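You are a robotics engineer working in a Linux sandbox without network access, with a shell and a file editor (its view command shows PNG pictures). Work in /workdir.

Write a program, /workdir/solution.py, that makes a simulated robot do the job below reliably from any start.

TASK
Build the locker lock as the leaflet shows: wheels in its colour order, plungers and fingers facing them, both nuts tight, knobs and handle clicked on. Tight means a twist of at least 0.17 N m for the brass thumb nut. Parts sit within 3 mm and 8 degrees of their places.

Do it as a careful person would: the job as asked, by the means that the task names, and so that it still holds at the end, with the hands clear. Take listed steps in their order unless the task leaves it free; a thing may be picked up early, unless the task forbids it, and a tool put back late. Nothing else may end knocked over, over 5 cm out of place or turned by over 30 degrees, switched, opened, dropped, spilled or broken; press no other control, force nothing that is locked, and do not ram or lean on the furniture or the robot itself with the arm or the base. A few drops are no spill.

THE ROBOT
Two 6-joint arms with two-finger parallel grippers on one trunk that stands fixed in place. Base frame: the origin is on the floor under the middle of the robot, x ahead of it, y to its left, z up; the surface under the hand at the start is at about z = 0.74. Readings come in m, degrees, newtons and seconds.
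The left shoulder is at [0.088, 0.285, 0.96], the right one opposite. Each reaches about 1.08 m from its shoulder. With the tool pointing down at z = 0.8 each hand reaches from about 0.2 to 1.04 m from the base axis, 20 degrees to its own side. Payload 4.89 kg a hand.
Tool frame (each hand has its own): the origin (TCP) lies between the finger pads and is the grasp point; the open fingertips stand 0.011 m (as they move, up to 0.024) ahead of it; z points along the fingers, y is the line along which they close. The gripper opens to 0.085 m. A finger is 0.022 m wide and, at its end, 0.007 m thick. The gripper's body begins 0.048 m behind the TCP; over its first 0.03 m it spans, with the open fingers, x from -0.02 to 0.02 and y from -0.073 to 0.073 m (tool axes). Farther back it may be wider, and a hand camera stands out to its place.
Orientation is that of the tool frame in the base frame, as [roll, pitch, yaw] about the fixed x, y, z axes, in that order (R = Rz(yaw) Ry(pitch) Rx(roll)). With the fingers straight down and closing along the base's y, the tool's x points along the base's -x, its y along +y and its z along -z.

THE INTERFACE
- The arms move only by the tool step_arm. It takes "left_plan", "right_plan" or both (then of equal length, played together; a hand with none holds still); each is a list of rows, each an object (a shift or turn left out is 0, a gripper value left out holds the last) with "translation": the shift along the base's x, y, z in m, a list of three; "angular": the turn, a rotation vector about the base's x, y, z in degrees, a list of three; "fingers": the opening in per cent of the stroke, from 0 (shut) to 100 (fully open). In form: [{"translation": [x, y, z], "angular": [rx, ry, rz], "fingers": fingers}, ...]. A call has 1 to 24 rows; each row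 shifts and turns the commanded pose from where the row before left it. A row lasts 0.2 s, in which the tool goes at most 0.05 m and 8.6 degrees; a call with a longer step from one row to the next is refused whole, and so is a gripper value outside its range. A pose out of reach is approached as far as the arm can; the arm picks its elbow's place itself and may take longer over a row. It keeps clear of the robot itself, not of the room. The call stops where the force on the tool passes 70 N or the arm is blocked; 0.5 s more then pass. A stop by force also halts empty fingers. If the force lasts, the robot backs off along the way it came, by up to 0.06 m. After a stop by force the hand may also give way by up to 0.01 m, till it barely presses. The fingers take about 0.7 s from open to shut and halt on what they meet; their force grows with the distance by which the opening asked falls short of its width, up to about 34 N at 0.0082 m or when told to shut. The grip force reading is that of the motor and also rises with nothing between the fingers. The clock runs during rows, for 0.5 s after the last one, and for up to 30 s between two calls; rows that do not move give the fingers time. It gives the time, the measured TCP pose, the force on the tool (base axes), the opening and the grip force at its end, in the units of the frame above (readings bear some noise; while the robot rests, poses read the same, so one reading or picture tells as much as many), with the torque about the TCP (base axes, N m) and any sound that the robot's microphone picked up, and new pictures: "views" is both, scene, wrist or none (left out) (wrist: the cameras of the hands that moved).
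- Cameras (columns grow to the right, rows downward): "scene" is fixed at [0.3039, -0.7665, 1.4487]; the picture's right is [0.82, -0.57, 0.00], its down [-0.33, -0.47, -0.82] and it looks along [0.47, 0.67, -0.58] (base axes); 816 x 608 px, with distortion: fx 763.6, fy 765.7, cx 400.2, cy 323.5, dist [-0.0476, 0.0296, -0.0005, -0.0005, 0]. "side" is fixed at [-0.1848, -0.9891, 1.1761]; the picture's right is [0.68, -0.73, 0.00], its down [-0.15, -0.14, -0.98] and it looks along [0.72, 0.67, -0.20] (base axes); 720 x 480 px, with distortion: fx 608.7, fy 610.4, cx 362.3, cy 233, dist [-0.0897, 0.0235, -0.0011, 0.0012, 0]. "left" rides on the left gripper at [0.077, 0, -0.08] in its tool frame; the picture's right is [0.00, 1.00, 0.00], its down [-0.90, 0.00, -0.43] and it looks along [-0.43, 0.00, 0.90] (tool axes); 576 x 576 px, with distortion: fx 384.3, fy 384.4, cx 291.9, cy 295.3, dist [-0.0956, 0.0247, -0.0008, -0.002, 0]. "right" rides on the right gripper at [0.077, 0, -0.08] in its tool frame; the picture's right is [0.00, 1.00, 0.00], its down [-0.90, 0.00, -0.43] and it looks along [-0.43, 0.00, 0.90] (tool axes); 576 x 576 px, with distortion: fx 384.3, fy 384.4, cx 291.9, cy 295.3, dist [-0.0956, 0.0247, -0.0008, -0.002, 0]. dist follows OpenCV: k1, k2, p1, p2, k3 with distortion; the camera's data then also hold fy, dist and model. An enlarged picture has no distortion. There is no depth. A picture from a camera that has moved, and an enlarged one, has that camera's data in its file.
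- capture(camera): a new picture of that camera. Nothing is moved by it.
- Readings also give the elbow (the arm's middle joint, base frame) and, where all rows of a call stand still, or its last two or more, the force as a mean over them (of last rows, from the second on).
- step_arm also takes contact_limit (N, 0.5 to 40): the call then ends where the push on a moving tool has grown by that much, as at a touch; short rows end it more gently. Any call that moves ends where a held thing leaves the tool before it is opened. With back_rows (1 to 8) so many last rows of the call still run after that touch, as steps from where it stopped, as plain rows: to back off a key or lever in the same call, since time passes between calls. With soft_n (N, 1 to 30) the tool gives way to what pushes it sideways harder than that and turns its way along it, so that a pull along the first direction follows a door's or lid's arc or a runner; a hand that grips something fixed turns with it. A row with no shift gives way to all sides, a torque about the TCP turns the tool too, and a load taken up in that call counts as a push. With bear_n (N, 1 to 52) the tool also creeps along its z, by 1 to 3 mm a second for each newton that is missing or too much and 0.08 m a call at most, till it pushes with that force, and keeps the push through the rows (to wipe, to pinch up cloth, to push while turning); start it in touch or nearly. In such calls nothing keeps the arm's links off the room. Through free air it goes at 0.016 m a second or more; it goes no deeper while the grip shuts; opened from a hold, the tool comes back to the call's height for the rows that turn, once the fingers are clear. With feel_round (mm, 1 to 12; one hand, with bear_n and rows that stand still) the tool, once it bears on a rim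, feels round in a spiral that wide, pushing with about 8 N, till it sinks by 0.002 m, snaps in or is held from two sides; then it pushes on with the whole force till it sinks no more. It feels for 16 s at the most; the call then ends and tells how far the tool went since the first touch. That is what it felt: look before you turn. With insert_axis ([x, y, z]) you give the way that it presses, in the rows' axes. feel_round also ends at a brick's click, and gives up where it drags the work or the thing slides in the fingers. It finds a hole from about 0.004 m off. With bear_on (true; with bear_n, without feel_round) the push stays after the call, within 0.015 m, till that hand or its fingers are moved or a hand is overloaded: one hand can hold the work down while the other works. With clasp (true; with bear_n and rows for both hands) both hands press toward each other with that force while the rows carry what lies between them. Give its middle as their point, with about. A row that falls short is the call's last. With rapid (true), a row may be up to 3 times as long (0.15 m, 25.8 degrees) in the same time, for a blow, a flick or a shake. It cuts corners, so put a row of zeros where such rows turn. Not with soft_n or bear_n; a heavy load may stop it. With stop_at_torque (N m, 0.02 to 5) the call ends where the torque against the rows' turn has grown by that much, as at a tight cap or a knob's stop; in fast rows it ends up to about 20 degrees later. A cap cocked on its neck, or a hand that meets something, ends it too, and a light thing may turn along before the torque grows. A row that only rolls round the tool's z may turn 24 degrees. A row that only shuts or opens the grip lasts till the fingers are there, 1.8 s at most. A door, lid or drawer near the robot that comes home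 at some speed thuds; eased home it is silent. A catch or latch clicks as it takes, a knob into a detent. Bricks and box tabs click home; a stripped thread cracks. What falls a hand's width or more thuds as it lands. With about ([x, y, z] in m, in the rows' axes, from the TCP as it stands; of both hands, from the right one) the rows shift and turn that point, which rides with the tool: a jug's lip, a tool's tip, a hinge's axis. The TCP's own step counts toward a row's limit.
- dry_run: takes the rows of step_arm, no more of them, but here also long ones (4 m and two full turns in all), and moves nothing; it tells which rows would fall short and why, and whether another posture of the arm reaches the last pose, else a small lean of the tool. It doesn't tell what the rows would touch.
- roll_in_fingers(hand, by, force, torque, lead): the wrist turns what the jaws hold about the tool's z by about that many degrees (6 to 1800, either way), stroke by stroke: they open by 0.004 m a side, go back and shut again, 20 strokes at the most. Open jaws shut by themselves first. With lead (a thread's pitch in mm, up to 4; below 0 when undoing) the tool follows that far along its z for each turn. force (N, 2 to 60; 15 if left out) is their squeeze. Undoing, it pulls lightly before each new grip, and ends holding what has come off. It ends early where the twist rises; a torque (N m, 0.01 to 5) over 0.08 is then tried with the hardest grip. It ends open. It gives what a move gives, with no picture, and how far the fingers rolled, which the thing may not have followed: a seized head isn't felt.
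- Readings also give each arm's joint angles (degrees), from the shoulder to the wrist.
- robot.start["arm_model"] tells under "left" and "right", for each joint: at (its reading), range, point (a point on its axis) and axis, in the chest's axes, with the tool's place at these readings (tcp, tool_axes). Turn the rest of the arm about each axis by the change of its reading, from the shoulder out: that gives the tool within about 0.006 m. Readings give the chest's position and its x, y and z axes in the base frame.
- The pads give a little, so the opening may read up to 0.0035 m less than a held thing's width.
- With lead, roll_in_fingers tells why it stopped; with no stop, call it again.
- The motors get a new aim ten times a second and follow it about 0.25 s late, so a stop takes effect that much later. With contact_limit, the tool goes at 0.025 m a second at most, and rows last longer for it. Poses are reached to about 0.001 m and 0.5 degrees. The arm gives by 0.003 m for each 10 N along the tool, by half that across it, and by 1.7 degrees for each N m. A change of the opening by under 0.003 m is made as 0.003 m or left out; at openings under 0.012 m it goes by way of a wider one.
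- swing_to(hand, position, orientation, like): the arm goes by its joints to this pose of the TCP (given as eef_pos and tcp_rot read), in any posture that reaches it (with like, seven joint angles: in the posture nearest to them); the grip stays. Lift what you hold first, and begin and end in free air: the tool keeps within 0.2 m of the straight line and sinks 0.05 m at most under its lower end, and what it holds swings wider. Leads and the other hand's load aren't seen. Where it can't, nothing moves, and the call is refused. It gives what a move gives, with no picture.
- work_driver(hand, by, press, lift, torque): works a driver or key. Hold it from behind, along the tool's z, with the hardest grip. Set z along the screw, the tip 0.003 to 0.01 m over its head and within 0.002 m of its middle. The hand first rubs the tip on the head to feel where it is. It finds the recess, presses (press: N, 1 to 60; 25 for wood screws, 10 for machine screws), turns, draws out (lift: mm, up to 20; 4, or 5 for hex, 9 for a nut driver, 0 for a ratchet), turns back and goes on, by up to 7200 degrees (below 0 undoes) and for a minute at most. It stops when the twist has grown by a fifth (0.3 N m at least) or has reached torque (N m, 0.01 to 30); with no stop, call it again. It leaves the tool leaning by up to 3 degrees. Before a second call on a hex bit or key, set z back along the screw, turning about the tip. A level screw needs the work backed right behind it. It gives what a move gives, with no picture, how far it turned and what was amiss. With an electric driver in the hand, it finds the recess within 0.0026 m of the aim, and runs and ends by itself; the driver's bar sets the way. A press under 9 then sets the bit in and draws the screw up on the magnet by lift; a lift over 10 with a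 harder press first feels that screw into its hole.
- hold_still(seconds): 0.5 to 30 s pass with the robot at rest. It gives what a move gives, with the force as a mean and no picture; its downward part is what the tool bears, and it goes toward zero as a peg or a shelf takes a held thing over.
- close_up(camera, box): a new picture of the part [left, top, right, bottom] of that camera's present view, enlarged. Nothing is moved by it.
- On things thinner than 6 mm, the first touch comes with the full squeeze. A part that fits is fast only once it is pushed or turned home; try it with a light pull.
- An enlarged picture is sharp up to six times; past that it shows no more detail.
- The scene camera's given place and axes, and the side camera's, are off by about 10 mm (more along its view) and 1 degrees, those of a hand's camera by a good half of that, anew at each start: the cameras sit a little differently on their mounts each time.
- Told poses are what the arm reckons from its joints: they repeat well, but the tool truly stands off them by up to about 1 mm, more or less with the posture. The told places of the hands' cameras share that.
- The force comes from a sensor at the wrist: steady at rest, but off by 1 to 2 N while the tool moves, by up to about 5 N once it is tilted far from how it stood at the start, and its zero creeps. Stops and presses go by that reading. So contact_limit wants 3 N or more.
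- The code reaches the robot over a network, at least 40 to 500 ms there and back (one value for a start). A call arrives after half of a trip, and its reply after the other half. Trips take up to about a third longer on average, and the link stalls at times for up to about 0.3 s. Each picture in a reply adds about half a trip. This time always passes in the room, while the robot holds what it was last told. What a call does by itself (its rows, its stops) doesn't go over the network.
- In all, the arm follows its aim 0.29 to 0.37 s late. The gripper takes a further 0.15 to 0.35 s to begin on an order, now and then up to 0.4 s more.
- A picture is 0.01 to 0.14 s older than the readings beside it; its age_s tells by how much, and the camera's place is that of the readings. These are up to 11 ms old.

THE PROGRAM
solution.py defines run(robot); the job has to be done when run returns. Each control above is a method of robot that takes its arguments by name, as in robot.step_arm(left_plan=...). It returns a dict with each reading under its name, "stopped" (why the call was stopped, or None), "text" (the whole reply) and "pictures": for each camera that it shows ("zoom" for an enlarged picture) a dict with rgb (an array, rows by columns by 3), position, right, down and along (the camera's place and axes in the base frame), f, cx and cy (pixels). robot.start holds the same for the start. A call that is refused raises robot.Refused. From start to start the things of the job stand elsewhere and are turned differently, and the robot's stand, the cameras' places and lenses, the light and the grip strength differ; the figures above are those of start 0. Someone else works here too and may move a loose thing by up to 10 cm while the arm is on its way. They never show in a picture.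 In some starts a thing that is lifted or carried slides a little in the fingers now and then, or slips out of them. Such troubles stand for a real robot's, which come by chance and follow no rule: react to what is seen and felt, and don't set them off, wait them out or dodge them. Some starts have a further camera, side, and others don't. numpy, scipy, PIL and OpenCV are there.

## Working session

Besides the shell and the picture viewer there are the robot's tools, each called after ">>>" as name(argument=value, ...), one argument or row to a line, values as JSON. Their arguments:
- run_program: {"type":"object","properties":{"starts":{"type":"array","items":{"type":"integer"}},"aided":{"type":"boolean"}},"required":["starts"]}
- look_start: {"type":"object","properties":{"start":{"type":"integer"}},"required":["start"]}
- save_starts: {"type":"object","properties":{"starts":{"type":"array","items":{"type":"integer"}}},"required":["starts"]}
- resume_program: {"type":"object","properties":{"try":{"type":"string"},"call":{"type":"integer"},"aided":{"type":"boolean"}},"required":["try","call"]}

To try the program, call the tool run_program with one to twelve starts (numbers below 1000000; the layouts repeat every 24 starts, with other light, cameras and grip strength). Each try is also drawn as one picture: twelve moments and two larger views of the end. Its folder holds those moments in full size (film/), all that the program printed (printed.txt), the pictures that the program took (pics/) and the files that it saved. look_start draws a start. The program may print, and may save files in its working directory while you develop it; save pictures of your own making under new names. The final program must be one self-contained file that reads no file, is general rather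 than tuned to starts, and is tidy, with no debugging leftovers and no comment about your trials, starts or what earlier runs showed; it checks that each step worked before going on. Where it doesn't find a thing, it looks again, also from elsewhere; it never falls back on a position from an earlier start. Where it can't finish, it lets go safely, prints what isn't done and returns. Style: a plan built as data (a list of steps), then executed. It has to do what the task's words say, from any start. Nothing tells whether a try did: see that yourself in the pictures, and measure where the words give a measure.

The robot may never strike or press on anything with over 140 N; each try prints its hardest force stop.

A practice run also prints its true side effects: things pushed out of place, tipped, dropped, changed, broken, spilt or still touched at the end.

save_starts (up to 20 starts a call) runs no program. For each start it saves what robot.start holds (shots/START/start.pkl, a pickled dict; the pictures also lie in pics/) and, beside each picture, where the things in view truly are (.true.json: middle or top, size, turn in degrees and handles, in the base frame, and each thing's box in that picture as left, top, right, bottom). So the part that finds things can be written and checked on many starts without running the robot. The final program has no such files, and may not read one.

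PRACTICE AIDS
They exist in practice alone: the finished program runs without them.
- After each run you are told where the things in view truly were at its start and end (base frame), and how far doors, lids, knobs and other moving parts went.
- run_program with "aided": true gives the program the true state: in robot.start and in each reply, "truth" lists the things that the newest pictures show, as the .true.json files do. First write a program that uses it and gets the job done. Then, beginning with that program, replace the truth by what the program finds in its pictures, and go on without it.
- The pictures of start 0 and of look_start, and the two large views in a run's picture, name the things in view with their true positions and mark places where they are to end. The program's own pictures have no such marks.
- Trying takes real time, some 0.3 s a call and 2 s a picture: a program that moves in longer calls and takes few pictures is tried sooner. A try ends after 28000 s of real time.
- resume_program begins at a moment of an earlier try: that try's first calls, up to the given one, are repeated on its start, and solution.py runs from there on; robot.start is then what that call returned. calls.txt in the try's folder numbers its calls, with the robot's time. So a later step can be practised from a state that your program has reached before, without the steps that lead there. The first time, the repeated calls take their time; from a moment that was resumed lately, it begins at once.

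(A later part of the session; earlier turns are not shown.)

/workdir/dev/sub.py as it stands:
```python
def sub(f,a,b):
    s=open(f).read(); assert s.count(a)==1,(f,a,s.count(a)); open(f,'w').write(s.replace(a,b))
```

```bash
cd /workdir && cat src/f_bench.py src/g_plan.py
```

```text
# ---------------------------------------------------------------- what stands on the table

class Setback(Exception):
    """Something did not go as meant; worth another look and another try."""


class Stuck(Exception):
    """The job cannot go on."""


@dataclass(eq=False)
class Part:
    kind: Kind
    at: np.ndarray
    fitted: bool = False

    @property
    def middle(self):
        return apply(self.at, self.kind.shape.middle)


class Bench:
    """The table and everything on it, as last seen."""

    def __init__(self):
        self.base = self.table = None
        self.fixtures = {}
        self.parts = []
        self.wanted = []  # the kind of each part that the lock needs

    def things(self, but=None):
        return [*self.fixtures.items(), *((p.kind.shape, p.at) for p in self.parts if p is not but)]

    def loose(self, kind):
        return [p for p in self.parts if p.kind is kind and not p.fitted]

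    def missing(self):
        return {kind for kind in self.wanted if sum(p.kind is kind for p in self.parts) < self.wanted.count(kind)}

    def add(self, kind, at):
        self.parts.append(Part(kind, at))
        if kind.shape is COVER:
            self.fixtures.setdefault(STICKS, at)

    def covers(self, spot):
        """Whether a known part accounts for what is seen at a spot."""
        return any(p.kind.shape.distance(apply(inverse(p.at), spot)) < 9 for p in self.parts)


class Relief:
    """The height of whatever stands on each square millimetre of the table, grown sideways by a margin."""

    CORNER, SIZE = np.array([200, -900]), np.array([1200, 1800])

    def __init__(self, things, margin, ground=TABLE_Z):
        self.heights = np.full(self.SIZE[::-1], ground, np.float32)
        hulls = [apply(at, s.hull()) for shape, at in things for s in shape.solids]
        for hull in sorted(hulls, key=lambda h: h[:, 2].max()):
            outline = cv2.convexHull(np.rint(hull[:, :2] - self.CORNER).astype(np.int32))
            cv2.fillConvexPoly(self.heights, outline, max(hull[:, 2].max(), ground))
        self.heights = cv2.dilate(self.heights, disc(margin))

    def under(self, points):
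        cells = np.clip(np.rint(points[..., :2] - self.CORNER).astype(int), 0, self.SIZE - 1)
        return self.heights[cells[..., 1], cells[..., 0]]

    def room(self, at, points):
        """How far points that ride on a pose could sink before they touch."""
        points = apply(at, points)
        return (points[:, 2] - self.under(points)).min()


@functools.lru_cache
def hand_points(*openings):
    return np.vstack([CAMERA_AND_WRIST.skin(10), *(hand_shape(round(opening)).skin(4) for opening in openings)])


# ---------------------------------------------------------------- choosing grasps

SPARE = 5.0  # between each open pad and the part
STAND_OFF = 65.0  # how far back the hand waits while it looks at a part
MOST_PITCH = 48
REGRASP_COST = 4.0


@dataclass
class Place:
    """Where a part is to end."""
    at: np.ndarray
    depth: float = 20.0  # how far it comes straight down to get there
    lean: float = 90.0  # the most that the tool may lean
    fall: float = 0.0  # how far it may be left to slide down by itself, where the fingers cannot follow
    proud: float = 0.0  # how far short it comes to rest until it is made fast
    finish: str = None  # how it is fitted; None for a spot on the table


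@dataclass
class Grasp:
    come: np.ndarray  # the tool's pose in the part's frame as the fingers shut
    held: np.ndarray  # the same while the part is carried
    leave: np.ndarray  # the tool's pose in the place's frame as the fingers open
    width: float
    opening: float
    cost: float


@dataclass
class Move:
    cost: float
    part: Part
    arm: Arm
    grasp: Grasp
    place: Place


def tool_over(hold, top, pitch, cant):
    """The tool's pose over a part's axis, as deep as the hold allows and with the pads' lowest corner close to the axis."""
    tip, half = fingertip(hold.width), hold.width / 2 + SPARE + 7.5
    tool = pose(rotation=turn((0, pitch, 0)) @ DOWN)
    corner = 11 * np.sign(pitch)
    tool = shifted(tool, (corner * (1 - abs(pitch) / 50), 0, 0) - apply(tool, (-corner, 0, tip)))
    canted = pose((max(hold.low, 0) + top) / 2 * UP, turn((cant, 0, 0)))
    lowest = apply(canted @ tool, corners((-11, -half, tip), (11, half, tip)))[:, 2].min()
    return canted @ raised(tool, (hold.low - lowest) / canted[2, 2])


@functools.lru_cache
def upright_grasps(kind):
    """Grasps with which a part can be fitted or set down."""
    grasps, top = [], kind.shape.high[2]
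    for hold in kind.holds:
        for pitch, cant, skew in itertools.product(either_way(*range(0, MOST_PITCH + 1, 6)), hold.cants, hold.skews):
            come = flat(0, 0, 0, skew) @ tool_over(hold, top, pitch, cant)
            held = tool_over(hold, top, pitch, 0) if hold.squares_up else come
            opening = (hold.width + 30 * abs(heading(skew)[1])) / heading(skew)[0] + 2 * SPARE
            cost = hold.cost + abs(pitch) / 12 + abs(cant) / 2.5 + abs(skew) / 6
            for across, along in itertools.product(hold.across, hold.along):
                spot = flat(along, 0, 0, across)
                grasps.append(Grasp(spot @ come, spot @ held, spot @ held, hold.width, opening, cost + abs(along) / 25))
    return grasps


@functools.lru_cache
def righting_grasps(kind):
    """Grasps near the top of a part that has fallen over; they leave it just over the table, leaning too little to fall again."""
    grasps, shape = [], kind.shape
    waist = max(shape.high[2] - 5, shape.middle[2])
    steady = np.degrees(np.arctan2(shape.solids[0].high[:2].min(), shape.middle[2])) - 9
    pitches = either_way(*range(24, int(MOST_PITCH + steady), 6))
    for hold, pitch, (aside, back) in itertools.product(kind.holds, pitches, ((8, 3), (6, 5), (3, 7))):
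        grip = DOWN @ (-aside * np.sign(pitch), 0, back - fingertip(hold.width))
        come, leave = (pose(waist * UP, turn((0, p, 0))) @ pose(grip, DOWN) for p in (pitch, np.clip(pitch, -MOST_PITCH, MOST_PITCH)))
        points = np.vstack([hand_shape(hold.width).hull(), apply(inverse(come), shape.solids[0].hull())])
        leave = raised(leave, 2 - apply(leave, points)[:, 2].min())
        for across, along in itertools.product(hold.across, hold.along):
            spot = flat(along, 0, 0, across)
            if hand_shape(hold.width + 3).distance(apply(inverse(spot @ come), shape.skin(3))).min() > 0.5:
                grasps.append(Grasp(spot @ come, spot @ come, spot @ leave, hold.width, hold.width + 2 * SPARE, abs(pitch) / 12 + aside / 2))
    return grasps


def strain(arm, tools, rise):
    """What each tool pose costs the arm; infinite where it, or the way up from it, is out of reach."""
    posture = arm.posture(tools)
    sight = (tools[..., :3, :3] @ (arm.mount[:3, 3] - 20 * UP))
    slant = np.degrees(np.arccos(sight[..., 2] / np.linalg.norm(sight, axis=-1)))
    cost = (posture.roll / 160) ** 4 + np.maximum(slant - 42, 0) / 8 + np.maximum(20 - posture.slack, 0) / 12
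    return np.where(arm.reaches(tools, 4) & arm.reaches(raised(tools, rise), 2.5) & (slant < 67) & (lean_of(tools) > 127), cost, np.inf)


class Planner:
    """Finds the next move of one part: to its place in the lock if it can, else to a free spot on the way.

    After setbacks it varies its choice, so that the same move is not tried over and over.
    """

    def __init__(self, bench, arms, part, setbacks=0):
        self.bench, self.arms, self.part, self.setbacks = bench, arms, part, setbacks
        self.tight, self.wide = (Relief(bench.things(but=part), margin) for margin in (1, 4))
        self.fallen = lean_of(part.at) > 45
        self.grasps = righting_grasps(part.kind) if self.fallen else upright_grasps(part.kind)
        whim = np.random.default_rng(setbacks).random(len(self.grasps)) * max(setbacks - 1, 0)
        tools = part.at @ np.array([g.come for g in self.grasps])
        self.pick_costs = {arm: [g.cost for g in self.grasps] + whim + strain(arm, tools, 15) for arm in arms}
        self.pick_crowding = functools.lru_cache(None)(self.pick_crowding)

    def crowding(self, tool, *openings):
        hand = hand_points(*(round(opening) for opening in openings))
        if self.wide.room(tool, hand) > 0.9:
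            return 0.0
        return 1.5 if self.tight.room(tool, hand) > 0.9 else np.inf

    def pick_crowding(self, index):
        grasp = self.grasps[index]
        tool = self.part.at @ grasp.come
        swing = yaw_of(grasp.come @ inverse(grasp.held))
        swung = [raised(self.part.at @ grasp.come @ inverse(grasp.held), 2) @ flat(0, 0, 0, -swing * t) for t in (0, 0.3, 0.6)]
        if abs(swing) > 5 and min(self.wide.room(at, self.part.kind.shape.skin(6)) for at in swung) < 0:
            return np.inf
        return max(self.crowding(tool @ pose(-back * UP), grasp.width, grasp.opening) for back in (0, 12, 25, 45))

    def move_to(self, place):
        """The cheapest move straight to a place, or None."""
        kind = self.part.kind
        yaws = np.arange(0, 360, 30 if self.fallen else 15 if kind.reversible else kind.period or 360)
        ends = np.array([place.at @ flat(0, 0, 0, yaw) for yaw in yaws])
        tools = ends[:, None] @ np.array([g.leave for g in self.grasps])
        best = None
        for arm in self.arms:
            costs = self.pick_costs[arm] + strain(arm, tools, place.depth + 8)
            costs[180 - lean_of(tools) > place.lean + 0.5] = np.inf
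            for end, index in zip(*np.unravel_index(np.argsort(costs, axis=None), costs.shape)):
                if costs[end, index] >= (best.cost if best else np.inf):
                    break
                grasp, cost = self.grasps[index], costs[end, index] + self.pick_crowding(index)
                if cost < np.inf:
                    cost += self.crowding(raised(tools[end, index], place.fall), grasp.width, grasp.width + 2 * SPARE)
                if cost < (best.cost if best else np.inf):
                    best = Move(cost, self.part, arm, grasp, replace(place, at=tools[end, index] @ inverse(grasp.held)))
        return best

    def free_spots(self, near):
        """Poses on the near half of the table with room all round, the handiest first."""
        roomy = Relief(self.bench.things(but=self.part), 22)
        spots = [self.bench.base @ flat(x, y, 0, yaw) for x in range(-300, 301, 20) for y in range(-290, -100, 20)
                 for yaw in range(-150, 181, 30)]
        spots.sort(key=lambda at: apart(at, near) + 0.3 * apart(at, self.part.at) + abs(wrap(yaw_of(at) - yaw_of(near))))
        free = (at for at in spots if roomy.room(at, self.part.kind.shape.skin(6)) > -0.5)
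        return itertools.islice(free, 12 * self.setbacks, 12 * self.setbacks + 300, 5)

    def next_move(self, goal):
        if self.fallen:
            return next(filter(None, (self.move_to(Place(spot)) for spot in self.free_spots(self.part.at))), None)
        direct = self.move_to(goal)
        if direct and direct.cost < REGRASP_COST:
            return direct
        for spot in self.free_spots(goal.at):
            first = self.move_to(Place(spot))
            second = first and Planner(self.bench, self.arms, Part(self.part.kind, spot)).move_to(goal)
            if second:
                first.cost += second.cost + REGRASP_COST
                return direct if direct and direct.cost < first.cost else first
        return direct
```

```bash
cd /workdir && cat src/h_survey.py
```

```text
# ---------------------------------------------------------------- looking the table over

CLEARANCE = 11.0


@dataclass
class Stranger:
    """A patch on the table that is not yet accounted for."""
    spot: np.ndarray
    reach: np.ndarray  # half the size of a box that holds the whole thing
    area: float
    kinds: list  # what its colour allows it to be
    plain: bool  # whether it is seen whole and steeply enough to tell


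class Lookout:
    """Uses the hand cameras to keep the bench up to date."""

    def __init__(self, bench, arms):
        self.bench, self.arms = bench, arms
        self.colours = None

    def detour(self, arm, start, goal, load):
        """The tool's poses at the bends of a way on which its load stays over bare table for as long as it can."""
        clutter = Relief(self.bench.things(but=load), int(min(load.kind.shape.radius, 30)) + 10)
        middle = apply(inverse(start), load.middle)
        first, last = apply(start, middle) * (1, 1, 0), apply(goal, middle) * (1, 1, 0)
        bends = np.array([first, *((x, y * arm.side, 0) for x in range(580, 1000, 35) for y in range(-200, 560, 35))])
        gates = np.array([last, *(last + 115 * heading(np.arange(0, 360, 15)))])

        def cost(a, b):
            cluttered = clutter.under(a + np.linspace(0, 1, 60).reshape(-1, 1, 1, 1) * (b - a)) > TABLE_Z
            length = np.linalg.norm(b - a, axis=-1)
            return length * (1 + 10 * cluttered.mean(0)) + 30 * (length > 0)

        costs = cost(first, bends[:, None]) + cost(bends[:, None], gates) + cost(gates, last)
        bend, gate = np.unravel_index(costs.argmin(), costs.shape)
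        spots = np.array([first, bends[bend], gates[gate]])
        gone = np.cumsum(np.linalg.norm(np.diff(spots, axis=0), axis=1))
        turns = [start, *arm.way(start, goal, 10)]
        level = min(apply(t, middle)[2] for t in (start, goal)) * UP
        return [arm.drawn_in(pose(spot + level, turns[round((len(turns) - 1) * length / (gone[-1] + 1e-6))][:3, :3]) @ pose(-middle))
                for spot, length, chosen in zip(spots[1:], gone, (bend, gate)) if chosen]

    def travel(self, arm, goal, opening=None, load=None):
        """Takes the hand, with the part that it may hold, to a pose, passing over whatever is or may be in the way."""
        for other in self.arms:
            if other is not arm and goal is not arm.rest and apart(other.tool, other.rest) > 20:
                self.travel(other, other.rest)
        start = arm.aim
        points, bends = hand_points(round(arm.opening), round(opening or arm.opening)), [start, goal]
        if load:
            points = np.vstack([points, apply(inverse(start) @ load.at, load.kind.shape.skin(4))])
            bends[1:1] = self.detour(arm, start, goal, load)
        relief, poses = Relief(self.bench.things(but=load), 14, TABLE_Z + 21), []
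        for leg in zip(bends, bends[1:]):
            level = min(t[2, 3] for t in leg)
            for _ in range(5):
                ends = [arm.drawn_in(raised(t, max(0.0, level - t[2, 3]))) for t in leg]
                lack = CLEARANCE - min(relief.room(t, points) for t in [ends[0], *arm.way(*ends, 10)])
                if lack <= 0:
                    break
                level = max(level + lack + 0.5, min(level + 2 * lack, max(t[2, 3] for t in leg)))
            poses += [ends[0], ends[0], ends[1], ends[1]]
        if not arm.move(*poses, goal, opening=opening, pace=30 if load else 46):
            raise Setback(f"the {arm.name} arm was stopped on its way: {arm.reply['stopped']}")

    def hover(self, arm, eye, yaw=0.0, lean=0.0):
        self.travel(arm, arm.eye_at(eye, tool_axes(yaw, lean, bearing(eye - arm.shoulder))), opening=STROKE)

    def find_base(self, arm):
        for y in (50, 200, -100):
            self.hover(arm, np.array([650, y, TABLE_Z + 360]))
            view = arm.look()
            match, at = max((search(view, BASE, [flat(830, y, TABLE_Z + z, yaw) for yaw in range(-130, -49, 2)], 220, 4.0)[0]
                             for z in (-14, 0, 14)), key=lambda item: item[0])
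            if match > 0.22:
                self.bench.base = flat(*at[:2, 3], TABLE_Z, yaw_of(at))
                return
        raise Stuck("the lock's base is nowhere to be seen")

    def calibrate(self, arm):
        """Finds how the camera really sits on the hand, from the finger pads and four views of the base."""
        base, outward = self.bench.base, bearing(self.bench.base[:3, 3] - arm.shoulder)
        self.hover(arm, apply(base, (-20 * arm.side, -200, 340)))
        views = [arm.look()]
        axes = tool_axes(outward + 120, 12, outward)
        self.travel(arm, arm.drawn_in(pose(apply(base, (-40 * arm.side, 0, FLOOR)) - 115 * axes[:, 2], axes)))
        for roll in (0, 120, 120):
            arm.roll(roll)
            views.append(arm.look())

        def placed(x):
            mount = arm.told_mount @ nudged(np.eye(4), x[:6])
            return [inverse(v.tool @ mount) @ nudged(base, x[6:]) for v in views] + [inverse(mount)] * len(views)

        sights = [(v, BASE, 2.0, ()) for v in views]
        rough = fit(sights, placed, (6, 6, 12, 0.5, 0.5, 0.5, 20, 20, 0, 0, 0, 5), np.repeat((16, 12, 8, 6, 4, 3, 2), 2))
        x = rough + fit(sights + [(v, PADS, 0.25, ()) for v in views], lambda x: placed(rough + x),
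                        (6, 6, 12, 1, 1, 1, 20, 20, 2, 0.2, 0.2, 5), np.repeat((4, 3, 2, 1.5, 1, 0.7, 0.5, 0.3, 0.2), 2))
        if np.mean([v.support(BASE, v.camera @ at) for v, at in zip(views, placed(x))]) < 0.65 or abs(x[8]) > 4:
            raise Setback(f"the {arm.name} camera's pictures do not agree")
        print(arm.name, "calibration", x)  #D
        arm.mount, arm.doubt = arm.told_mount @ nudged(np.eye(4), x[:6]), 1.5
        if BASE not in self.bench.fixtures:
            self.bench.base = self.bench.table = self.bench.fixtures[BASE] = nudged(base, x[6:] * (1, 1, 0, 0, 0, 1))
        arm.offset = arm.offset + (self.bench.base - nudged(base, x[6:]))[:3, 3]

    def true_arm(self, arm):
        """Corrects the arm's reckoning in its present posture by a look at the base."""
        view, screens = arm.look(), [(p.kind.shape, p.at) for p in self.bench.parts]
        seen = refine([view], BASE, self.bench.base, (3, 3, 0, 0, 0, 0), COARSE[2:], screens, 1.5)
        print("  base", difference(seen, self.bench.base)[:2], view.support(BASE, seen, screens))  #D
        if view.support(BASE, seen, screens) > 0.6:
            arm.offset = arm.offset + 0.7 * (self.bench.base - seen)[:3, 3]

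    def find_table(self, arm):
        """The wall runs along the table's left edge, where the left arm has to mind it."""
        self.hover(arm, apply(self.bench.base, (-300, -300, 360)), yaw=30)
        view = arm.look()
        table = refine([view], TABLE, self.bench.table, (80, 80, 0, 0, 0, 0), (40, 20, 10, 5, 3), step=2.0)
        print("table", table[:3, 3], view.support(TABLE, table))  #D
        self.bench.table = table
        arm.wall = table @ flat(TABLE.low[0] - 12, 0, 0, 90)

    def read_leaflet(self, arm):
        """Finds the leaflet and takes the wheels' colours from its third panel."""
        for x in (-20, -130, 70):
            self.hover(arm, apply(self.bench.base, (x, -150, 330)), lean=22)
            view, at = arm.look(), self.bench.base @ flat(0, 230, 0) @ LEAFLET_STANCE
            for span in (170, 40, 20):
                at = search(view, LEAFLET, [nudged(at, (0, 0, 0, 0, 0, a)) for a in range(-8, 9, 2)], span, 3.0)[0][1]
            at = refine([view], LEAFLET, at, (20, 20, 0, 0, 0, 5), (10, 6, 4, 4, 3, 2, 2, 1.5, 1), step=2.0)
            print("leaflet", at[:3, 3], view.support(LEAFLET, at))  #D
            drawn = apply(at, np.array(DRAWN_WHEELS)[:, None] + corners((-3.5, -1, 0), (3.5, 1, 0)))
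            if view.support(LEAFLET, at) > 0.75 and view.open_at(view.project(drawn)).all():
                self.bench.fixtures[LEAFLET_STAND] = at @ inverse(LEAFLET_STANCE)
                close = arm.look(drawn.reshape(-1, 3))
                seen = np.median(tones(close.colours(drawn)), axis=1)[:, :2]
                print(seen)  #D
                self.colours = max(itertools.permutations(("red", "yellow", "blue")),
                                   key=lambda order: (seen * [KINDS[f"{c} wheel"].tone[:2] for c in order]).sum())
                return
        raise Stuck("the leaflet cannot be read")

    def strangers(self, view):
        """The patches on the table that look like parts and are none of the known ones, the largest first."""
        on_table = cv2.erode(view.shadow([(TABLE, self.bench.table)], 0), np.ones((15, 15))) > 0
        free = on_table & (view.shadow([(view.hand, view.tool), *self.bench.things()], 4) == 0)
        for uv, tone in sorted(patches(view, free), key=lambda patch: -len(patch[0])):
            points = view.on_level(uv, TABLE_Z + 10)
            spot = (points.min(0) + points.max(0)) / 2
            area = len(uv) / view.scale(spot) ** 2
            kinds = [k for k in KINDS.values() if np.linalg.norm((tone - k.tone) * (1, 1, 0.35)) < 0.32]
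            if area > 70 and kinds and sample(view.shadow(self.bench.things(), 5), uv).mean() < 0.5:
                margin = 45 if KINDS["cam"] in kinds and abs(tone[2]) < 0.7 and area < 700 else 16
                plain = view.shows(uv).all() and apart(pose(spot), view.camera) < 1.2 * (view.camera[2, 3] - TABLE_Z)
                yield Stranger(spot, np.ptp(points, axis=0) / 2 + (margin, margin, 14), area, kinds, plain)

    def scan(self, arm):
        """Adds the new parts in the camera's view to the bench; gives the strangers that it could not make out."""
        unclear = []
        for s in self.strangers(arm.look()):
            found = s.plain and recognise(arm.look(corners(s.spot - s.reach, s.spot + s.reach)), s.kinds, s.spot, s.area)
            print("  patch", s.spot[:2], round(s.area), found and (found[0].name, found[1][:2, 3], round(yaw_of(found[1]))))  #D
            if not found:
                unclear.append(s)
            elif not self.bench.covers(apply(found[1], found[0].shape.middle)):
                self.bench.add(*found)
        return unclear

    def stand_over(self, spot, aside=0.0, height=260.0):
        """Brings the nearer arm's camera over a spot, aside of the arm's line by an angle; gives that arm."""
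        arm = min(self.arms, key=lambda a: np.linalg.norm(spot - a.shoulder))
        yaw = bearing(spot - arm.shoulder) + aside * arm.side
        self.hover(arm, spot - 0.35 * height * heading(yaw) + height * UP, yaw, lean=8.0)
        return arm

    def survey(self):
        """Scans the whole table, then the unclear spots while parts are missing; gives what stays unclear."""
        unclear = []
        for arm in sorted(self.arms, key=lambda a: -apart(a.tool, a.rest)):
            for x, y, yaw, lean in ((110, -80, 0, 15), (125, -255, 0, 0), (370, -260, 10, 0), (370, -80, 10, 15)):
                self.hover(arm, apply(self.bench.table, (-x * arm.side, y, 360)), yaw * arm.side, lean)
                unclear += self.scan(arm)
        for aside, s in itertools.product((55, -40), unclear):
            if self.bench.missing() & set(s.kinds) and not self.bench.covers(s.spot):
                self.scan(self.stand_over(s.spot, aside))
        return [s for s in unclear if not self.bench.covers(s.spot)]

    def examine(self, kind, spot, span):
        """Looks from three sides for a part that lies anyhow near a spot; tells whether it is there."""
        reach = np.array([span, span, 10]) + kind.shape.radius * np.array([1, 1, 0.3])
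        height = max(200.0, 2 * kind.shape.radius)
        views = [self.stand_over(spot, aside, height).look(corners(spot - reach, spot + reach)) for aside in (-90, 0, 90)]
        at = locate(views, kind, spot, span, self.bench.things())
        print("  examine", kind.name, spot, None if at is None else (at[:3, 3], lean_of(at)))  #D
        if at is not None:
            if kind.reversible and lean_of(at) > 90:
                at = at @ pose(kind.shape.high[2] * UP, DOWN)
            if lean_of(at) < 5 and abs(at[2, 3] - TABLE_Z) < 2.5:
                at = flat(*at[:2, 3], TABLE_Z, yaw_of(at))
            self.bench.add(kind, at)
        return at is not None

    def examine_all(self, kind, strangers, near, radius):
        """Examines the likely strangers and the base, as far as they are within a radius of a point."""
        spots = [(s.spot, 10 + kind.shape.radius) for s in strangers if kind in s.kinds]
        spots.sort(key=lambda item: np.linalg.norm(item[0] - near))
        spots += sorted([(apply(self.bench.base, (x, 0, 36)), 70) for x in (-120, 0, 120)], key=lambda item: np.linalg.norm(item[0] - near))
        done = []
        for spot, span in spots:
            if np.linalg.norm((spot - near)[:2]) < radius and all(np.linalg.norm(spot - other) > 15 for other in done):
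                if self.examine(kind, spot, span):
                    return True
                done.append(spot)
        return False

    def seek(self, kind, near):
        """Looks for a part round where it was last seen, then everywhere."""
        near = np.r_[near[:2], TABLE_Z]
        strangers = [s for aside in (0, 70) for s in self.strangers(self.stand_over(near, aside, 330).look())]
        if not self.examine_all(kind, strangers, near, 220):
            strangers = self.survey()
            if kind in self.bench.missing():
                self.examine_all(kind, strangers, near, np.inf)

    def confirm(self, arm, part):
        """Corrects a loose part's pose from close by; tells whether it is still there."""
        kind, was, others = part.kind, part.at, self.bench.things(but=part)
        view = arm.look(around(kind.shape, was, 12))
        if lean_of(was) < 0.01:
            fits = likely_poses(view, kind, np.r_[part.middle[:2], was[2, 3]], 8)
            at = max(fits, key=lambda item: item[0] - abs(wrap(yaw_of(item[1]) - yaw_of(was))) / 4000)[1]
            period = kind.period or 1e-6
            at = at @ flat(0, 0, 0, period * round(wrap(yaw_of(was) - yaw_of(at)) / period))
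        else:
            at = refine([view], kind.shape, was, (2, 2, 0, 0, 0, 0), COARSE[2:], others)
        marked = turned_to_mark(view, kind, at) if kind.mark else None
        part.at = at if marked is None else marked
        print("  confirm", kind.name, view.support(kind.shape, at, others), difference(part.at, was), marked is not None)  #D
        return view.support(kind.shape, at, others) > 0.5
```

```bash
cd /workdir && cat src/i_work.py src/j_steps.py
```

```text
# ---------------------------------------------------------------- moving one part

NUT_TORQUE = 0.26  # N m; 0.17 counts as tight
THREAD_LEAD = 1.0


class Handling:
    """One move of one part, from the last look at it till the hand is clear again."""

    def __init__(self, lookout, move):
        self.lookout, self.bench = lookout, lookout.bench
        self.arm, self.part, self.grasp, self.place = move.arm, move.part, move.grasp, move.place
        self.kind, self.shape = move.part.kind, move.part.kind.shape
        self.grip = inverse(move.grasp.come)  # the part's pose in the tool's frame
        self.measured = np.allclose(move.grasp.come, move.grasp.held)  # not so if the squeeze is to turn the part
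        self.on_level = (1.5, 1.5, 0, 0, 0, 3 if self.kind.period else 0)
        self.in_sight = True  # whether the part is known to be where the bench has it

    def tool_for(self, at, over=0.0):
        return raised(at, over) @ inverse(self.grip)

    def height(self):
        """How far the part still is over its place."""
        return (self.arm.tool @ self.grip - self.place.at)[2, 3]

    def holding(self):
        return not self.in_sight and self.arm.opening > 4 and self.arm.reading("finger_force") > 10

    def run(self):
        """Makes the move. After a setback the hand is left empty and clear, and a part that is not in sight is off the bench."""
        try:
            self.approach()
            origin = Place(self.part.at, fall=10)
            self.take()
            try:
                self.deliver()
            except Setback:
                if self.holding():
                    self.place = origin
                    self.deliver()
                raise
        except Setback:
            if not self.in_sight:
                self.withdraw()
                self.bench.parts.remove(self.part)
            raise

    def approach(self):
        arm, part, was = self.arm, self.part, self.part.at
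        self.lookout.travel(arm, arm.drawn_in(self.tool_for(was) @ pose(-STAND_OFF * UP)), opening=self.grasp.opening)
        self.in_sight = self.lookout.confirm(arm, part)
        if not self.in_sight or apart(part.at, was) > 5 or np.linalg.norm(difference(part.at, was)[3:]) > 10:
            raise Setback(f"the {self.kind.name} is not as it was last seen")

    def close_on(self, tool):
        self.in_sight = False
        if not self.arm.move(tool @ pose(-40 * UP), tool @ pose(-2 * UP), tool, pace=5, idle=2, contact_limit=6):
            if np.linalg.norm((self.arm.tool - tool)[:3, 3]) > 1.5:
                raise Setback(f"the fingers met something on their way to the {self.kind.name}")
            self.arm.move(raised(self.arm.tool, 0.8))
        self.arm.fingers(0)
        if not -5 < self.arm.opening - self.grasp.width < 5:
            raise Setback(f"the fingers shut to {self.arm.opening:.0f} mm on the {self.kind.name}")

    def take(self):
        """Grips the part and, while it still stands on a known level, measures how it sits in the fingers."""
        arm, part = self.arm, self.part
        self.close_on(self.tool_for(part.at))
        self.grip = inverse(self.grasp.held)
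        if self.measured:
            view = arm.look(around(self.shape, part.at, 4))
            aside = view.tool[:3, 1] * (1, 1, 0)
            centred = shifted(part.at, aside * (aside @ (view.tool @ self.grip - part.at)[:3, 3]))
            at = refine([view], self.shape, centred, self.on_level)
            marked = turned_to_mark(view, self.kind, at) if self.kind.mark else None
            part.at = marked if marked is not None and abs(difference(marked, at)[5]) < 12 else at
            print("  taken", arm.opening, view.support(self.shape, part.at), difference(part.at, centred), marked is not None)  #D
            self.grip = inverse(view.tool) @ part.at
        if not arm.move(raised(arm.aim, 15), pace=5, idle=0, contact_limit=15):
            raise Setback(f"the {self.kind.name} did not come up")

    def deliver(self):
        for _ in range(3):
            self.carry()
            if self.lower():
                break
        else:
            raise Setback(f"the {self.kind.name} does not go down to its place")
        if self.place.finish == "screw":
            self.screw()
        elif self.place.finish == "click":
            self.click()
        self.let_go()
        if self.place.finish in ("seat", None):
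            self.inspect()
        self.part.fitted = bool(self.place.finish)

    def has_slid(self):
        """Looks at the part in the fingers; if it sits otherwise than was thought, takes that over and says so."""
        view = self.arm.look(around(self.shape, self.arm.tool @ self.grip, 8))
        was = view.tool @ self.grip
        before = view.support(self.shape, refine([view], self.shape, was, self.on_level, FINE[2:])) * self.measured
        starts = [was]
        if before < 0.8:
            pads = view.tool @ pose(15 * UP)
            starts += [pads @ pose((x, 0, z), turn((0, pitch, 0))) @ inverse(pads) @ was
                       for x, z, pitch in itertools.product((-4, 0, 4), (0, 6), (-12, 0, 12))]
        axes = np.array([np.cross(view.tool[:3, 1], was[:3, 2]), view.tool[:3, 1], was[:3, 2]])
        spread = (4, 4, 4, 8 * (self.shape is COVER), 8, 8 * bool(self.kind.period))
        fits = [refine([view], self.shape, at, spread, COARSE, axes=axes) for at in starts]
        after, at = max(((view.support(self.shape, at), at) for at in fits), key=lambda item: item[0])
        print("  held", self.arm.opening, before, after, difference(at, was))  #D
        if max(before, after) < 0.45:
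            raise Setback(f"the {self.kind.name} is not seen in the fingers")
        if after > before + 0.1:
            self.grip, self.measured = inverse(view.tool) @ at, True
        return after > before + 0.1

    def carry(self):
        """Brings the part over its place."""
        arm, part, place = self.arm, self.part, self.place
        try:
            for _ in range(3):
                part.at = arm.aim @ self.grip
                if place.finish and not arm.reaches(self.tool_for(place.at, place.depth), 0.5):
                    raise Setback(f"the {self.kind.name} cannot be fitted as it is held now")
                self.lookout.travel(arm, arm.drawn_in(self.tool_for(place.at, place.depth + CLEARANCE)), load=part)
                if not self.holding():
                    raise Setback(f"the {self.kind.name} slipped out of the fingers")
                if not self.has_slid():
                    break
        finally:
            part.at = arm.tool @ self.grip
        if place.finish == "seat" and self.shape is not COVER:
            self.lookout.true_arm(arm)

    def lower(self):
        """Lets the part down by touch, feeling round if it catches; tells whether it got to its place."""
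        arm, place = self.arm, self.place
        room = Relief(self.bench.things(but=self.part), 1).room(self.tool_for(place.at), hand_points(round(arm.opening), round(arm.opening) + 6))
        rest = place.proud + (np.clip(2 - room, 0, place.fall) if room < 0 else 0)
        arm.move(*(self.tool_for(place.at, place.depth + gap) for gap in (7, 2)), pace=5, idle=2, contact_limit=7)
        print("  aimed", difference(arm.tool @ self.grip, place.at))  #D
        stalls = 0
        while stalls < 3 and self.holding():
            before = self.height()
            arm.move(self.tool_for(place.at, rest - 1), pace=2.5, contact_limit=7 + 3 * stalls)
            print("  lowered", difference(arm.tool @ self.grip, place.at), arm.force)  #D
            if self.height() < rest + 1.5:
                return self.holding()
            stalls += before - self.height() < 1
            if stalls == 2 and place.finish:
                arm.play([{}] * 2, bear_n=8, feel_round=3, insert_axis=[0, 0, -1])
                print("  felt", difference(arm.tool @ self.grip, place.at))  #D
                place.at = shifted(place.at, (arm.tool @ self.grip - place.at)[:3, 3] * (1, 1, 0) * (before - self.height() > 1.5))
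        return False

    def screw(self):
        """Runs the nut down and tightens it, with the tool on the stud's axis."""
        arm, place = self.arm, self.place
        on_axis = pose(np.r_[place.at[:2, 3], self.height() + (place.at @ self.grasp.held)[2, 3]], tool_axes(yaw_of(arm.tool[:3, :3] @ DOWN)))
        if np.linalg.norm(difference(on_axis, arm.tool)) > 2:
            arm.fingers(self.grasp.opening)
            arm.move(on_axis, pace=2, contact_limit=6)
        for _ in range(6):
            tight = arm.screw(1800, NUT_TORQUE, THREAD_LEAD)
            view = arm.look(around(self.shape, place.at, 10))
            gap = max(np.arange(0, place.proud + 2, 0.5), key=lambda gap: view.support(
                self.shape, refine([view], self.shape, raised(place.at, gap), self.on_level, FINE[3:])) - gap / 100)
            print("  screwed", tight, gap, self.height())  #D
            if tight and gap < 2.2:
                return
            if tight:
                arm.screw(-200, NUT_TORQUE, -THREAD_LEAD)
        raise Stuck("a nut does not run down tight")

    def click(self):
        """Presses the part home till it is heard to snap or withstands a light pull."""
        arm = self.arm
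        for push in (24, 32, 40):
            arm.move(raised(arm.tool, -push), pace=2, contact_limit=push)
            heard = arm.reply.get("heard", "")
            print("  pressed", heard, self.height(), arm.force)  #D
            arm.lag = np.zeros(6)
            if "snap" in heard or "click" in heard or not arm.move(raised(arm.tool, 8), pace=1, contact_limit=4):
                return
        raise Setback(f"the {self.kind.name} does not click on")

    def let_go(self):
        arm = self.arm
        arm.move(raised(arm.tool, 0.3), idle=0)
        arm.fingers(max(self.grasp.width + 6, arm.opening))
        self.part.at = self.place.at
        arm.move(arm.aim @ pose(-25 * UP), arm.drawn_in(arm.aim @ pose(-STAND_OFF * UP)), pace=14)

    def inspect(self):
        """Checks that the part stands where it was left, and turns a wheel true if the fingers left it otherwise."""
        arm, part, others = self.arm, self.part, self.bench.things(but=self.part)
        view = arm.look(around(self.shape, part.at, 10))
        at = refine([view], self.shape, part.at, self.on_level, screens=others)
        print("  left", difference(at, part.at), view.support(self.shape, at, others))  #D
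        if view.support(self.shape, at, others) < 0.5 or apart(at, part.at) > 2:
            raise Setback(f"the {self.kind.name} is not where it was left")
        marked = turned_to_mark(view, self.kind, at) if self.kind.mark and self.place.finish else None
        print("  mark", marked is not None and difference(marked, part.at)[5])  #D
        if marked is not None and 3.5 < abs(difference(marked, part.at)[5]) < 20:
            tool = self.tool_for(at)
            self.close_on(tool)
            arm.move(at @ inverse(marked) @ tool, contact_limit=10)
            self.let_go()
        self.in_sight = True

    def withdraw(self):
        """Sets down whatever the hand still holds, right where it is, and backs away."""
        arm = self.arm
        if self.holding():
            arm.move(raised(arm.tool, TABLE_Z + 10 - arm.tool[2, 3]), pace=4, contact_limit=6)
            arm.move(raised(arm.tool, 0.5), idle=0)
            arm.fingers(arm.opening + 8)
        arm.move(arm.drawn_in(arm.tool @ pose(-40 * UP)), pace=10)


# ---------------------------------------------------------------- the plan

@dataclass
class Step:
    """One part to fit: where it belongs on the base, how far it slides on, and how it is made fast. See Place."""
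    kind: str
    seat: tuple
    depth: float
    finish: str = "seat"
    lean: float = 30.0
    fall: float = 0.0
    proud: float = 0.0


def build_plan(colours):
    """The leaflet's panels in their order, with the wheels' colours as read from it."""
    return [
        *(Step("spacer", (x, 0, FLOOR), 38) for x in STUDS_X),
        *(Step("collar", (x, 0, FLOOR), 30) for x in WHEELS_X),
        *(Step(f"{colour} wheel", (x, 0, 31), 21) for colour, x in zip(colours, WHEELS_X)),
        *(Step("click spring", (x, SOCKETS_Y, FLOOR), 6) for x in WHEELS_X),
        Step("cam", (CAM_X, 0, FLOOR), 30),
        Step("fence", (WHEELS_X[1], FENCE_Y, FLOOR), 16),
        Step("cover", (0, 0, 42), 19, lean=50, fall=7),
        *(Step("nut", (x, 0, 48), 12, "screw", lean=0, proud=6.3) for x in STUDS_X),
        Step("handle", (CAM_X, 0, 50.5), 11, "click", lean=12, proud=1.3),
        *(Step("knob", (x, 0, 50), 11, "click", lean=12, proud=1.3) for x in WHEELS_X),
    ]


class Job:
    """Looks the table over and then carries the plan out, step by step."""

    def __init__(self, robot):
        self.arms = [Arm(robot, "left"), Arm(robot, "right")]
        self.bench = Bench()
        self.lookout = Lookout(self.bench, self.arms)

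    def prepare(self):
        """Gives the plan."""
        lookout, (left, right) = self.lookout, self.arms
        for action, arm in ((lookout.find_base, right), (lookout.calibrate, right), (lookout.calibrate, left),
                            (lookout.find_table, left), (lookout.read_leaflet, left)):
            self.insist(lambda setbacks: action(arm), 3)
        plan = build_plan(lookout.colours)
        self.bench.wanted = [KINDS[step.kind] for step in plan]
        self.insist(lambda setbacks: lookout.survey(), 3)
        return plan

    @staticmethod
    def insist(action, tries):
        for setbacks in range(tries):
            try:
                return action(setbacks)
            except Setback as setback:
                print("SETBACK", setback)  #D
                why = setback
        raise Stuck(why)

    def fit(self, step, setbacks):
        """Moves a part of the step's kind till one is fitted."""
        bench, kind = self.bench, KINDS[step.kind]
        goal = Place(bench.base @ pose(step.seat), step.depth, step.lean, step.fall, step.proud, step.finish)
        if not bench.loose(kind):
            self.lookout.seek(kind, goal.at[:3, 3])
        for _ in range(4):
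            moves = list(filter(None, (Planner(bench, self.arms, part, setbacks).next_move(goal) for part in bench.loose(kind))))
            if not moves:
                raise Stuck(f"no {kind.name} " + ("can be gripped" if bench.loose(kind) else "is to be found"))
            move = min(moves, key=lambda m: m.cost + apart(m.part.at, goal.at) / 200)
            print("MOVE", kind.name, move.arm.name, move.cost, move.place.finish, 180 - lean_of(move.grasp.come), move.grasp.opening)  #D
            try:
                Handling(self.lookout, move).run()
            except Setback:
                if kind in bench.missing():
                    self.lookout.seek(kind, move.part.middle)
                raise
            if move.part.fitted:
                return
        raise Setback(f"the {kind.name} does not get nearer to its place")

    def stand_clear(self):
        for arm in self.arms:
            self.insist(lambda setbacks: self.lookout.travel(arm, arm.rest), 3)


def run(robot):
    job, plan = Job(robot), None
    try:
        plan = job.prepare()
        while plan:
            job.insist(functools.partial(job.fit, plan[0]), 10)
            plan.pop(0)
            save_state("s%d" % (20 - len(plan)), job.lookout)  #D
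    except (Stuck, robot.Refused) as why:
        undone = "the whole lock" if plan is None else ", ".join(step.kind for step in plan)
        print(f"Stopped because {why}. Not done: {undone}.")
    job.stand_clear()
```

```bash
cd /workdir && cat dev/build.sh dev/rec.py dev/state.py dev/common.py dev/st.py dev/res.sh dev/lg.sh dev/sub.py; cat tmp/t1.py
```

```text
#!/bin/bash
# build.sh [extra.py ...] : dev build with recorder ; build.sh final : plain
cd /workdir
if [ "$1" = final ]; then cat src/[a-z]_*.py | grep -v '#D$' > solution.py; else cat src/[a-z]_*.py dev/state.py "$@" dev/rec.py > solution.py; fi
python3 -m py_compile solution.py && wc -l solution.py

# ---- dev recorder
import pickle as _pk, time as _tm, os as _os, sys as _sys
_N=[0]
_look=Arm.look
def _rec_look(self,points=None):
    v=_look(self,points)
    _os.makedirs('v',exist_ok=True); _N[0]+=1; v.number=_N[0]
    d={k:x for k,x in v.__dict__.items() if k not in('hand','rgb')}
    d['png']=cv2.imencode('.png',v.rgb,[cv2.IMWRITE_PNG_COMPRESSION,1])[1]; d['call']=self.robot.n; d['truth']=self.robot.truth; d['opening']=self.opening; d['arm']=self.name; d['by']=_sys._getframe(1).f_code.co_name
    _pk.dump(d,open('v/%03d.pkl'%_N[0],'wb'))
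    _LOG.write('   view %d by %s\n'%(_N[0],d['by']))
    return v
Arm.look=_rec_look
_LOG=open('log.txt','w',buffering=1)
class _Rec:
    def __init__(s,r): s._r=r; s.start=r.start; s.Refused=r.Refused; s.n=0; s.truth=None; s.t0=_tm.time()
    def __getattr__(s,name):
        f=getattr(s._r,name)
        def g(**kw):
            t=_tm.time(); r=f(**kw); s.n+=1; s.truth=r.get('truth') or s.truth
            hs=[h for h in('left','right') if h+'_plan' in kw or kw.get('hand')==h]
            o={k:(len(v) if 'plan' in k else v) for k,v in kw.items()}
            _LOG.write('#%d %.0f+%.1f %s %s t=%s'%(s.n,t-s.t0,_tm.time()-t,name,o,r.get('clock')))
            for h in hs: _LOG.write(' %s %s F%s M%s w%.1f/%s'%([round(x*1000,1) for x in r[h+'_eef_pos']],r[h+'_tcp_rot'],r[h+'_ft_force'],r[h+'_moment'],1000*r[h+'_grip_width'],r[h+'_finger_force']))
            extra=[l for l in r['text'].split('\n') if not l.startswith(('left_','right_','clock','chest','left joints','right joints')) and 'times; it has' not in l]
            _LOG.write(' %s\n'%(' | '.join(extra)))
            return r
        return g
_print=print
def print(*a,**k): _print(*a,**k,file=_LOG)
np.set_printoptions(precision=2,suppress=True,linewidth=200)
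_run=run
def run(robot): _run(_Rec(robot))

def save_state(name,look):
    names={id(v):k for k,v in globals().items() if isinstance(v,Shape)}
    b=look.bench
    _pk.dump(dict(call=look.arms[0].robot.n,base=b.base,table=b.table,fix={names[id(k)]:v for k,v in b.fixtures.items()},parts=[(p.kind.name,p.at,p.fitted) for p in b.parts],
       arms=[{k:getattr(a,k) for k in('offset','mount','told_mount','doubt','wall','shoulder','lens','lag')} for a in look.arms],colours=look.colours),open(name+'.pkl','wb'))

def load_state(robot,path):
    d=_pk.load(open(path,'rb'))
    arms=[]
    for name,a in zip(('left','right'),d['arms']):
        arm=Arm.__new__(Arm); arm.robot,arm.name,arm.side,arm.reply=robot,name,1 if name=='left' else -1,None
        arm.lag=np.zeros(6); arm.__dict__.update(a); arm.rest=pose((370, 310 * arm.side, 1000), DOWN); arms.append(arm)
    r=robot.hold_still(seconds=0.5)
    for a in arms: a.reply=r
    robot.n=d['call']+1
    b=Bench(); b.base,b.table=d['base'],d['table']; b.fixtures={globals()[k]:v for k,v in d['fix'].items()}
    b.parts=[Part(KINDS[n],at,f) for n,at,f in d['parts']]
    look=Lookout(b,arms); look.colours=d['colours']
    return look
import sys,json,glob,os,pickle
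import numpy as np, cv2
from PIL import Image
np.set_printoptions(precision=2,suppress=True,linewidth=200)
def load_src(pat='*'):
    g={'__name__':'sol'}
    import types
    m=types.ModuleType('sol'); sys.modules['sol']=m
    src=''.join(open(f).read() for f in sorted(glob.glob('/workdir/src/[a-z]_%s.py'%pat)))
    open('/workdir/tmp/_sol.py','w').write(src)
    exec(compile(src,'/workdir/tmp/_sol.py','exec'),m.__dict__)
    return m
S=load_src()
globals().update({k:v for k,v in S.__dict__.items() if not k.startswith('__')})
def pic(f):
    j=json.load(open(f[:-4]+'.json')); j['rgb']=np.array(Image.open(f).convert('RGB')); return j
def draw(view,items,img=None,step=1.0,screens=(),gain=1.3,col=(0,255,0)):
    img=np.clip(view.rgb*gain,0,255).astype(np.uint8) if img is None else img
    for shape,at in items:
        _,uv,n=view.outline(shape,inverse(view.camera)@at,step,screens)
        for u,v in np.round(uv).astype(int): img[v,u]=col
    return img
def grid(ims,out,cols,scale=1):
    h=max(i.shape[0] for i in ims);w=max(i.shape[1] for i in ims)
    M=np.zeros((h*((len(ims)+cols-1)//cols),w*cols,3),np.uint8)
    for k,i in enumerate(ims): M[k//cols*h:k//cols*h+i.shape[0],k%cols*w:k%cols*w+i.shape[1]]=i if i.ndim==3 else i[...,None]
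    if scale!=1: M=cv2.resize(M,None,fx=scale,fy=scale,interpolation=cv2.INTER_AREA)
    Image.fromarray(M).save(out)
def tri(obs):
    A=np.zeros((3,3));b=np.zeros(3)
    for v,uv in obs:
        o=v.camera[:3,3]; d=v.camera[:3,:3]@np.linalg.inv(v.k)@[uv[0],uv[1],1]; d/=np.linalg.norm(d)
        M=np.eye(3)-np.outer(d,d);A+=M;b+=M@o
    return np.linalg.solve(A,b)
def rv(run,n):
    f=glob.glob('/workdir/runs/%s/v/%03d.pkl'%(run if '_' in run else run.replace('/','_start'),n))[0]
    d=pickle.load(open(f,'rb')); v=View.__new__(View); v.__dict__.update(d)
    v.rgb=cv2.imdecode(d['png'],1); v.hand=hand_shape(d['opening']); v._slopes={}
    return v
def truth(s):
    return json.load(open('/workdir/shots/%d/pics/000_scene.true.json'%(s%24)))['things']
import sys; sys.path.insert(0,'/workdir/dev')
from common import *
def state(run,n):
    d=pickle.load(open('/workdir/runs/%s/s%s.pkl'%(run.replace('/','_start'),n),'rb')); arms=[]
    for name,a in zip(('left','right'),d['arms']):
        arm=Arm.__new__(Arm); arm.name,arm.side=name,1 if name=='left' else -1; arm.__dict__.update(a); arms.append(arm)
    b=Bench(); b.base,b.table=d['base'],d['table']; b.fixtures={getattr(S,k):v for k,v in d['fix'].items()}
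    b.parts=[Part(KINDS[n],at,f) for n,at,f in d['parts']]
    return b,arms
#!/bin/bash
# res.sh run n "steps python list" [extra.py]: build a resume program from runs/<run>/s<n>.pkl
cd /workdir
f=/workdir/runs/${1/\//_start}/s$2.pkl
cat > tmp/res.py <<PY

def _init(self,robot):
    self.lookout=load_state(robot,'$f'); self.arms=self.lookout.arms; self.bench=self.lookout.bench
def _prep(self):
    plan=build_plan(self.lookout.colours); self.bench.wanted=[KINDS[s.kind] for s in plan]
    return [plan[i] for i in $3]
Job.__init__=_init; Job.prepare=_prep
PY
dev/build.sh tmp/res.py $4; python3 -c "import pickle;print('call',pickle.load(open('$f','rb'))['call'])"
#!/bin/bash
# lg.sh run [full] : condensed log
f=/workdir/runs/${1/\//_start}/log.txt
if [ -n "$2" ]; then grep -v "close_up\|   view" $f | sed -E 's/(\.[0-9]{2})[0-9]+/\1/g; s/ +/ /g; s/^(#[0-9]+) [0-9.+]+ /\1 /; s/step_arm //; s/_plan//; s/the force on the tool changed by as much as was asked.*as the tool got/touch/' | tr -d "',"
else grep -v "^#\|   view" $f | sed -E 's/(\.[0-9]{2})[0-9]+/\1/g; s/ +/ /g'; fi
def sub(f,a,b):
    s=open(f).read(); assert s.count(a)==1,(f,a,s.count(a)); open(f,'w').write(s.replace(a,b))
import sys,time; sys.path.insert(0,'dev')
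from st import *
for run,ns,spot in (('015/5',(106,107,108),(850.4,-89.6,775)),('015/0',(113,114,115),(876,-120,775))):
    b,arms=state(run,11); b.parts=[p for p in b.parts if p.kind.name!='cam']
    t=time.time(); V=[rv(run,n) for n in ns]
    at=locate(V,KINDS['cam'],np.array(spot),80,b.things()); print(time.time()-t, None if at is None else apply(at,CAM.middle))
```

```bash
cd /workdir && export OMP_NUM_THREADS=1 && python3 - <<'E'
import sys; sys.path.insert(0,'dev')
from sub import sub
sub('dev/common.py',"v._slopes={}\n","v._slopes={}; v.accounted=np.zeros(v.rgb.shape[:2],np.uint8)\n")
sub('dev/rec.py',"if k not in('hand','rgb')","if k not in('hand','rgb','accounted')")
E
timeout 500 python3 tmp/t1.py
```

```text
     try 0.26 [ 798.47 -111.48  767.86] 10 0
     try 0.32 [858.9  -90.77 764.97] 8 -84
     try 0.17 [922.38 -97.49 775.96] 5 175
     try 0.4 [855.81 -87.07 798.03] 4 -91
     try 0.79 [ 854.11 -107.7   770.32] 104 -96
     try 0.74 [ 854.27 -108.36  773.19] 102 -90
     try 0.51 [ 864.89 -108.72  770.16] 98 75
     try 0.55 [ 853.26 -105.59  760.23] 125 -112
     try 0.58 [ 853.88 -108.9   768.1 ] 87 -98
     try 0.67 [ 854.1  -109.36  767.07] 100 -108
     try 0.79 [ 854.11 -107.7   770.31] 104 -96
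     try 0.36 [857.8  -73.05 780.08] 72 -75
     try 0.58 [ 855.44 -108.26  771.96] 106 -80
     try 0.6 [ 852.84 -109.43  763.73] 105 -107
     try 0.28 [801.1  -89.81 761.08] 95 -18
     try 0.56 [ 853.97 -107.6   772.47] 86 -85
     try 0.31 [800.5  -93.53 755.07] 80 2
     try 0.24 [806.82 -75.91 776.75] 80 84
     try 0.51 [854.44 -77.1  771.73] 81 -78
     try 0.4 [ 805.96 -107.45  772.82] 102 89
21.53553342819214 [ 854.11 -107.7   770.31]
     try 0.15 [ 906.79 -166.61  813.86] 8 -7
     try 0.16 [ 925.85 -161.46  786.42] 3 165
     try 0.33 [875.83 -60.42 767.39] 7 -97
     try 0.31 [877.18 -67.92 774.17] 3 -82
     try 0.23 [ 909.06 -168.65  747.  ] 113 143
     try 0.25 [ 938.13 -199.21  762.54] 87 3
20.32522678375244 None
```

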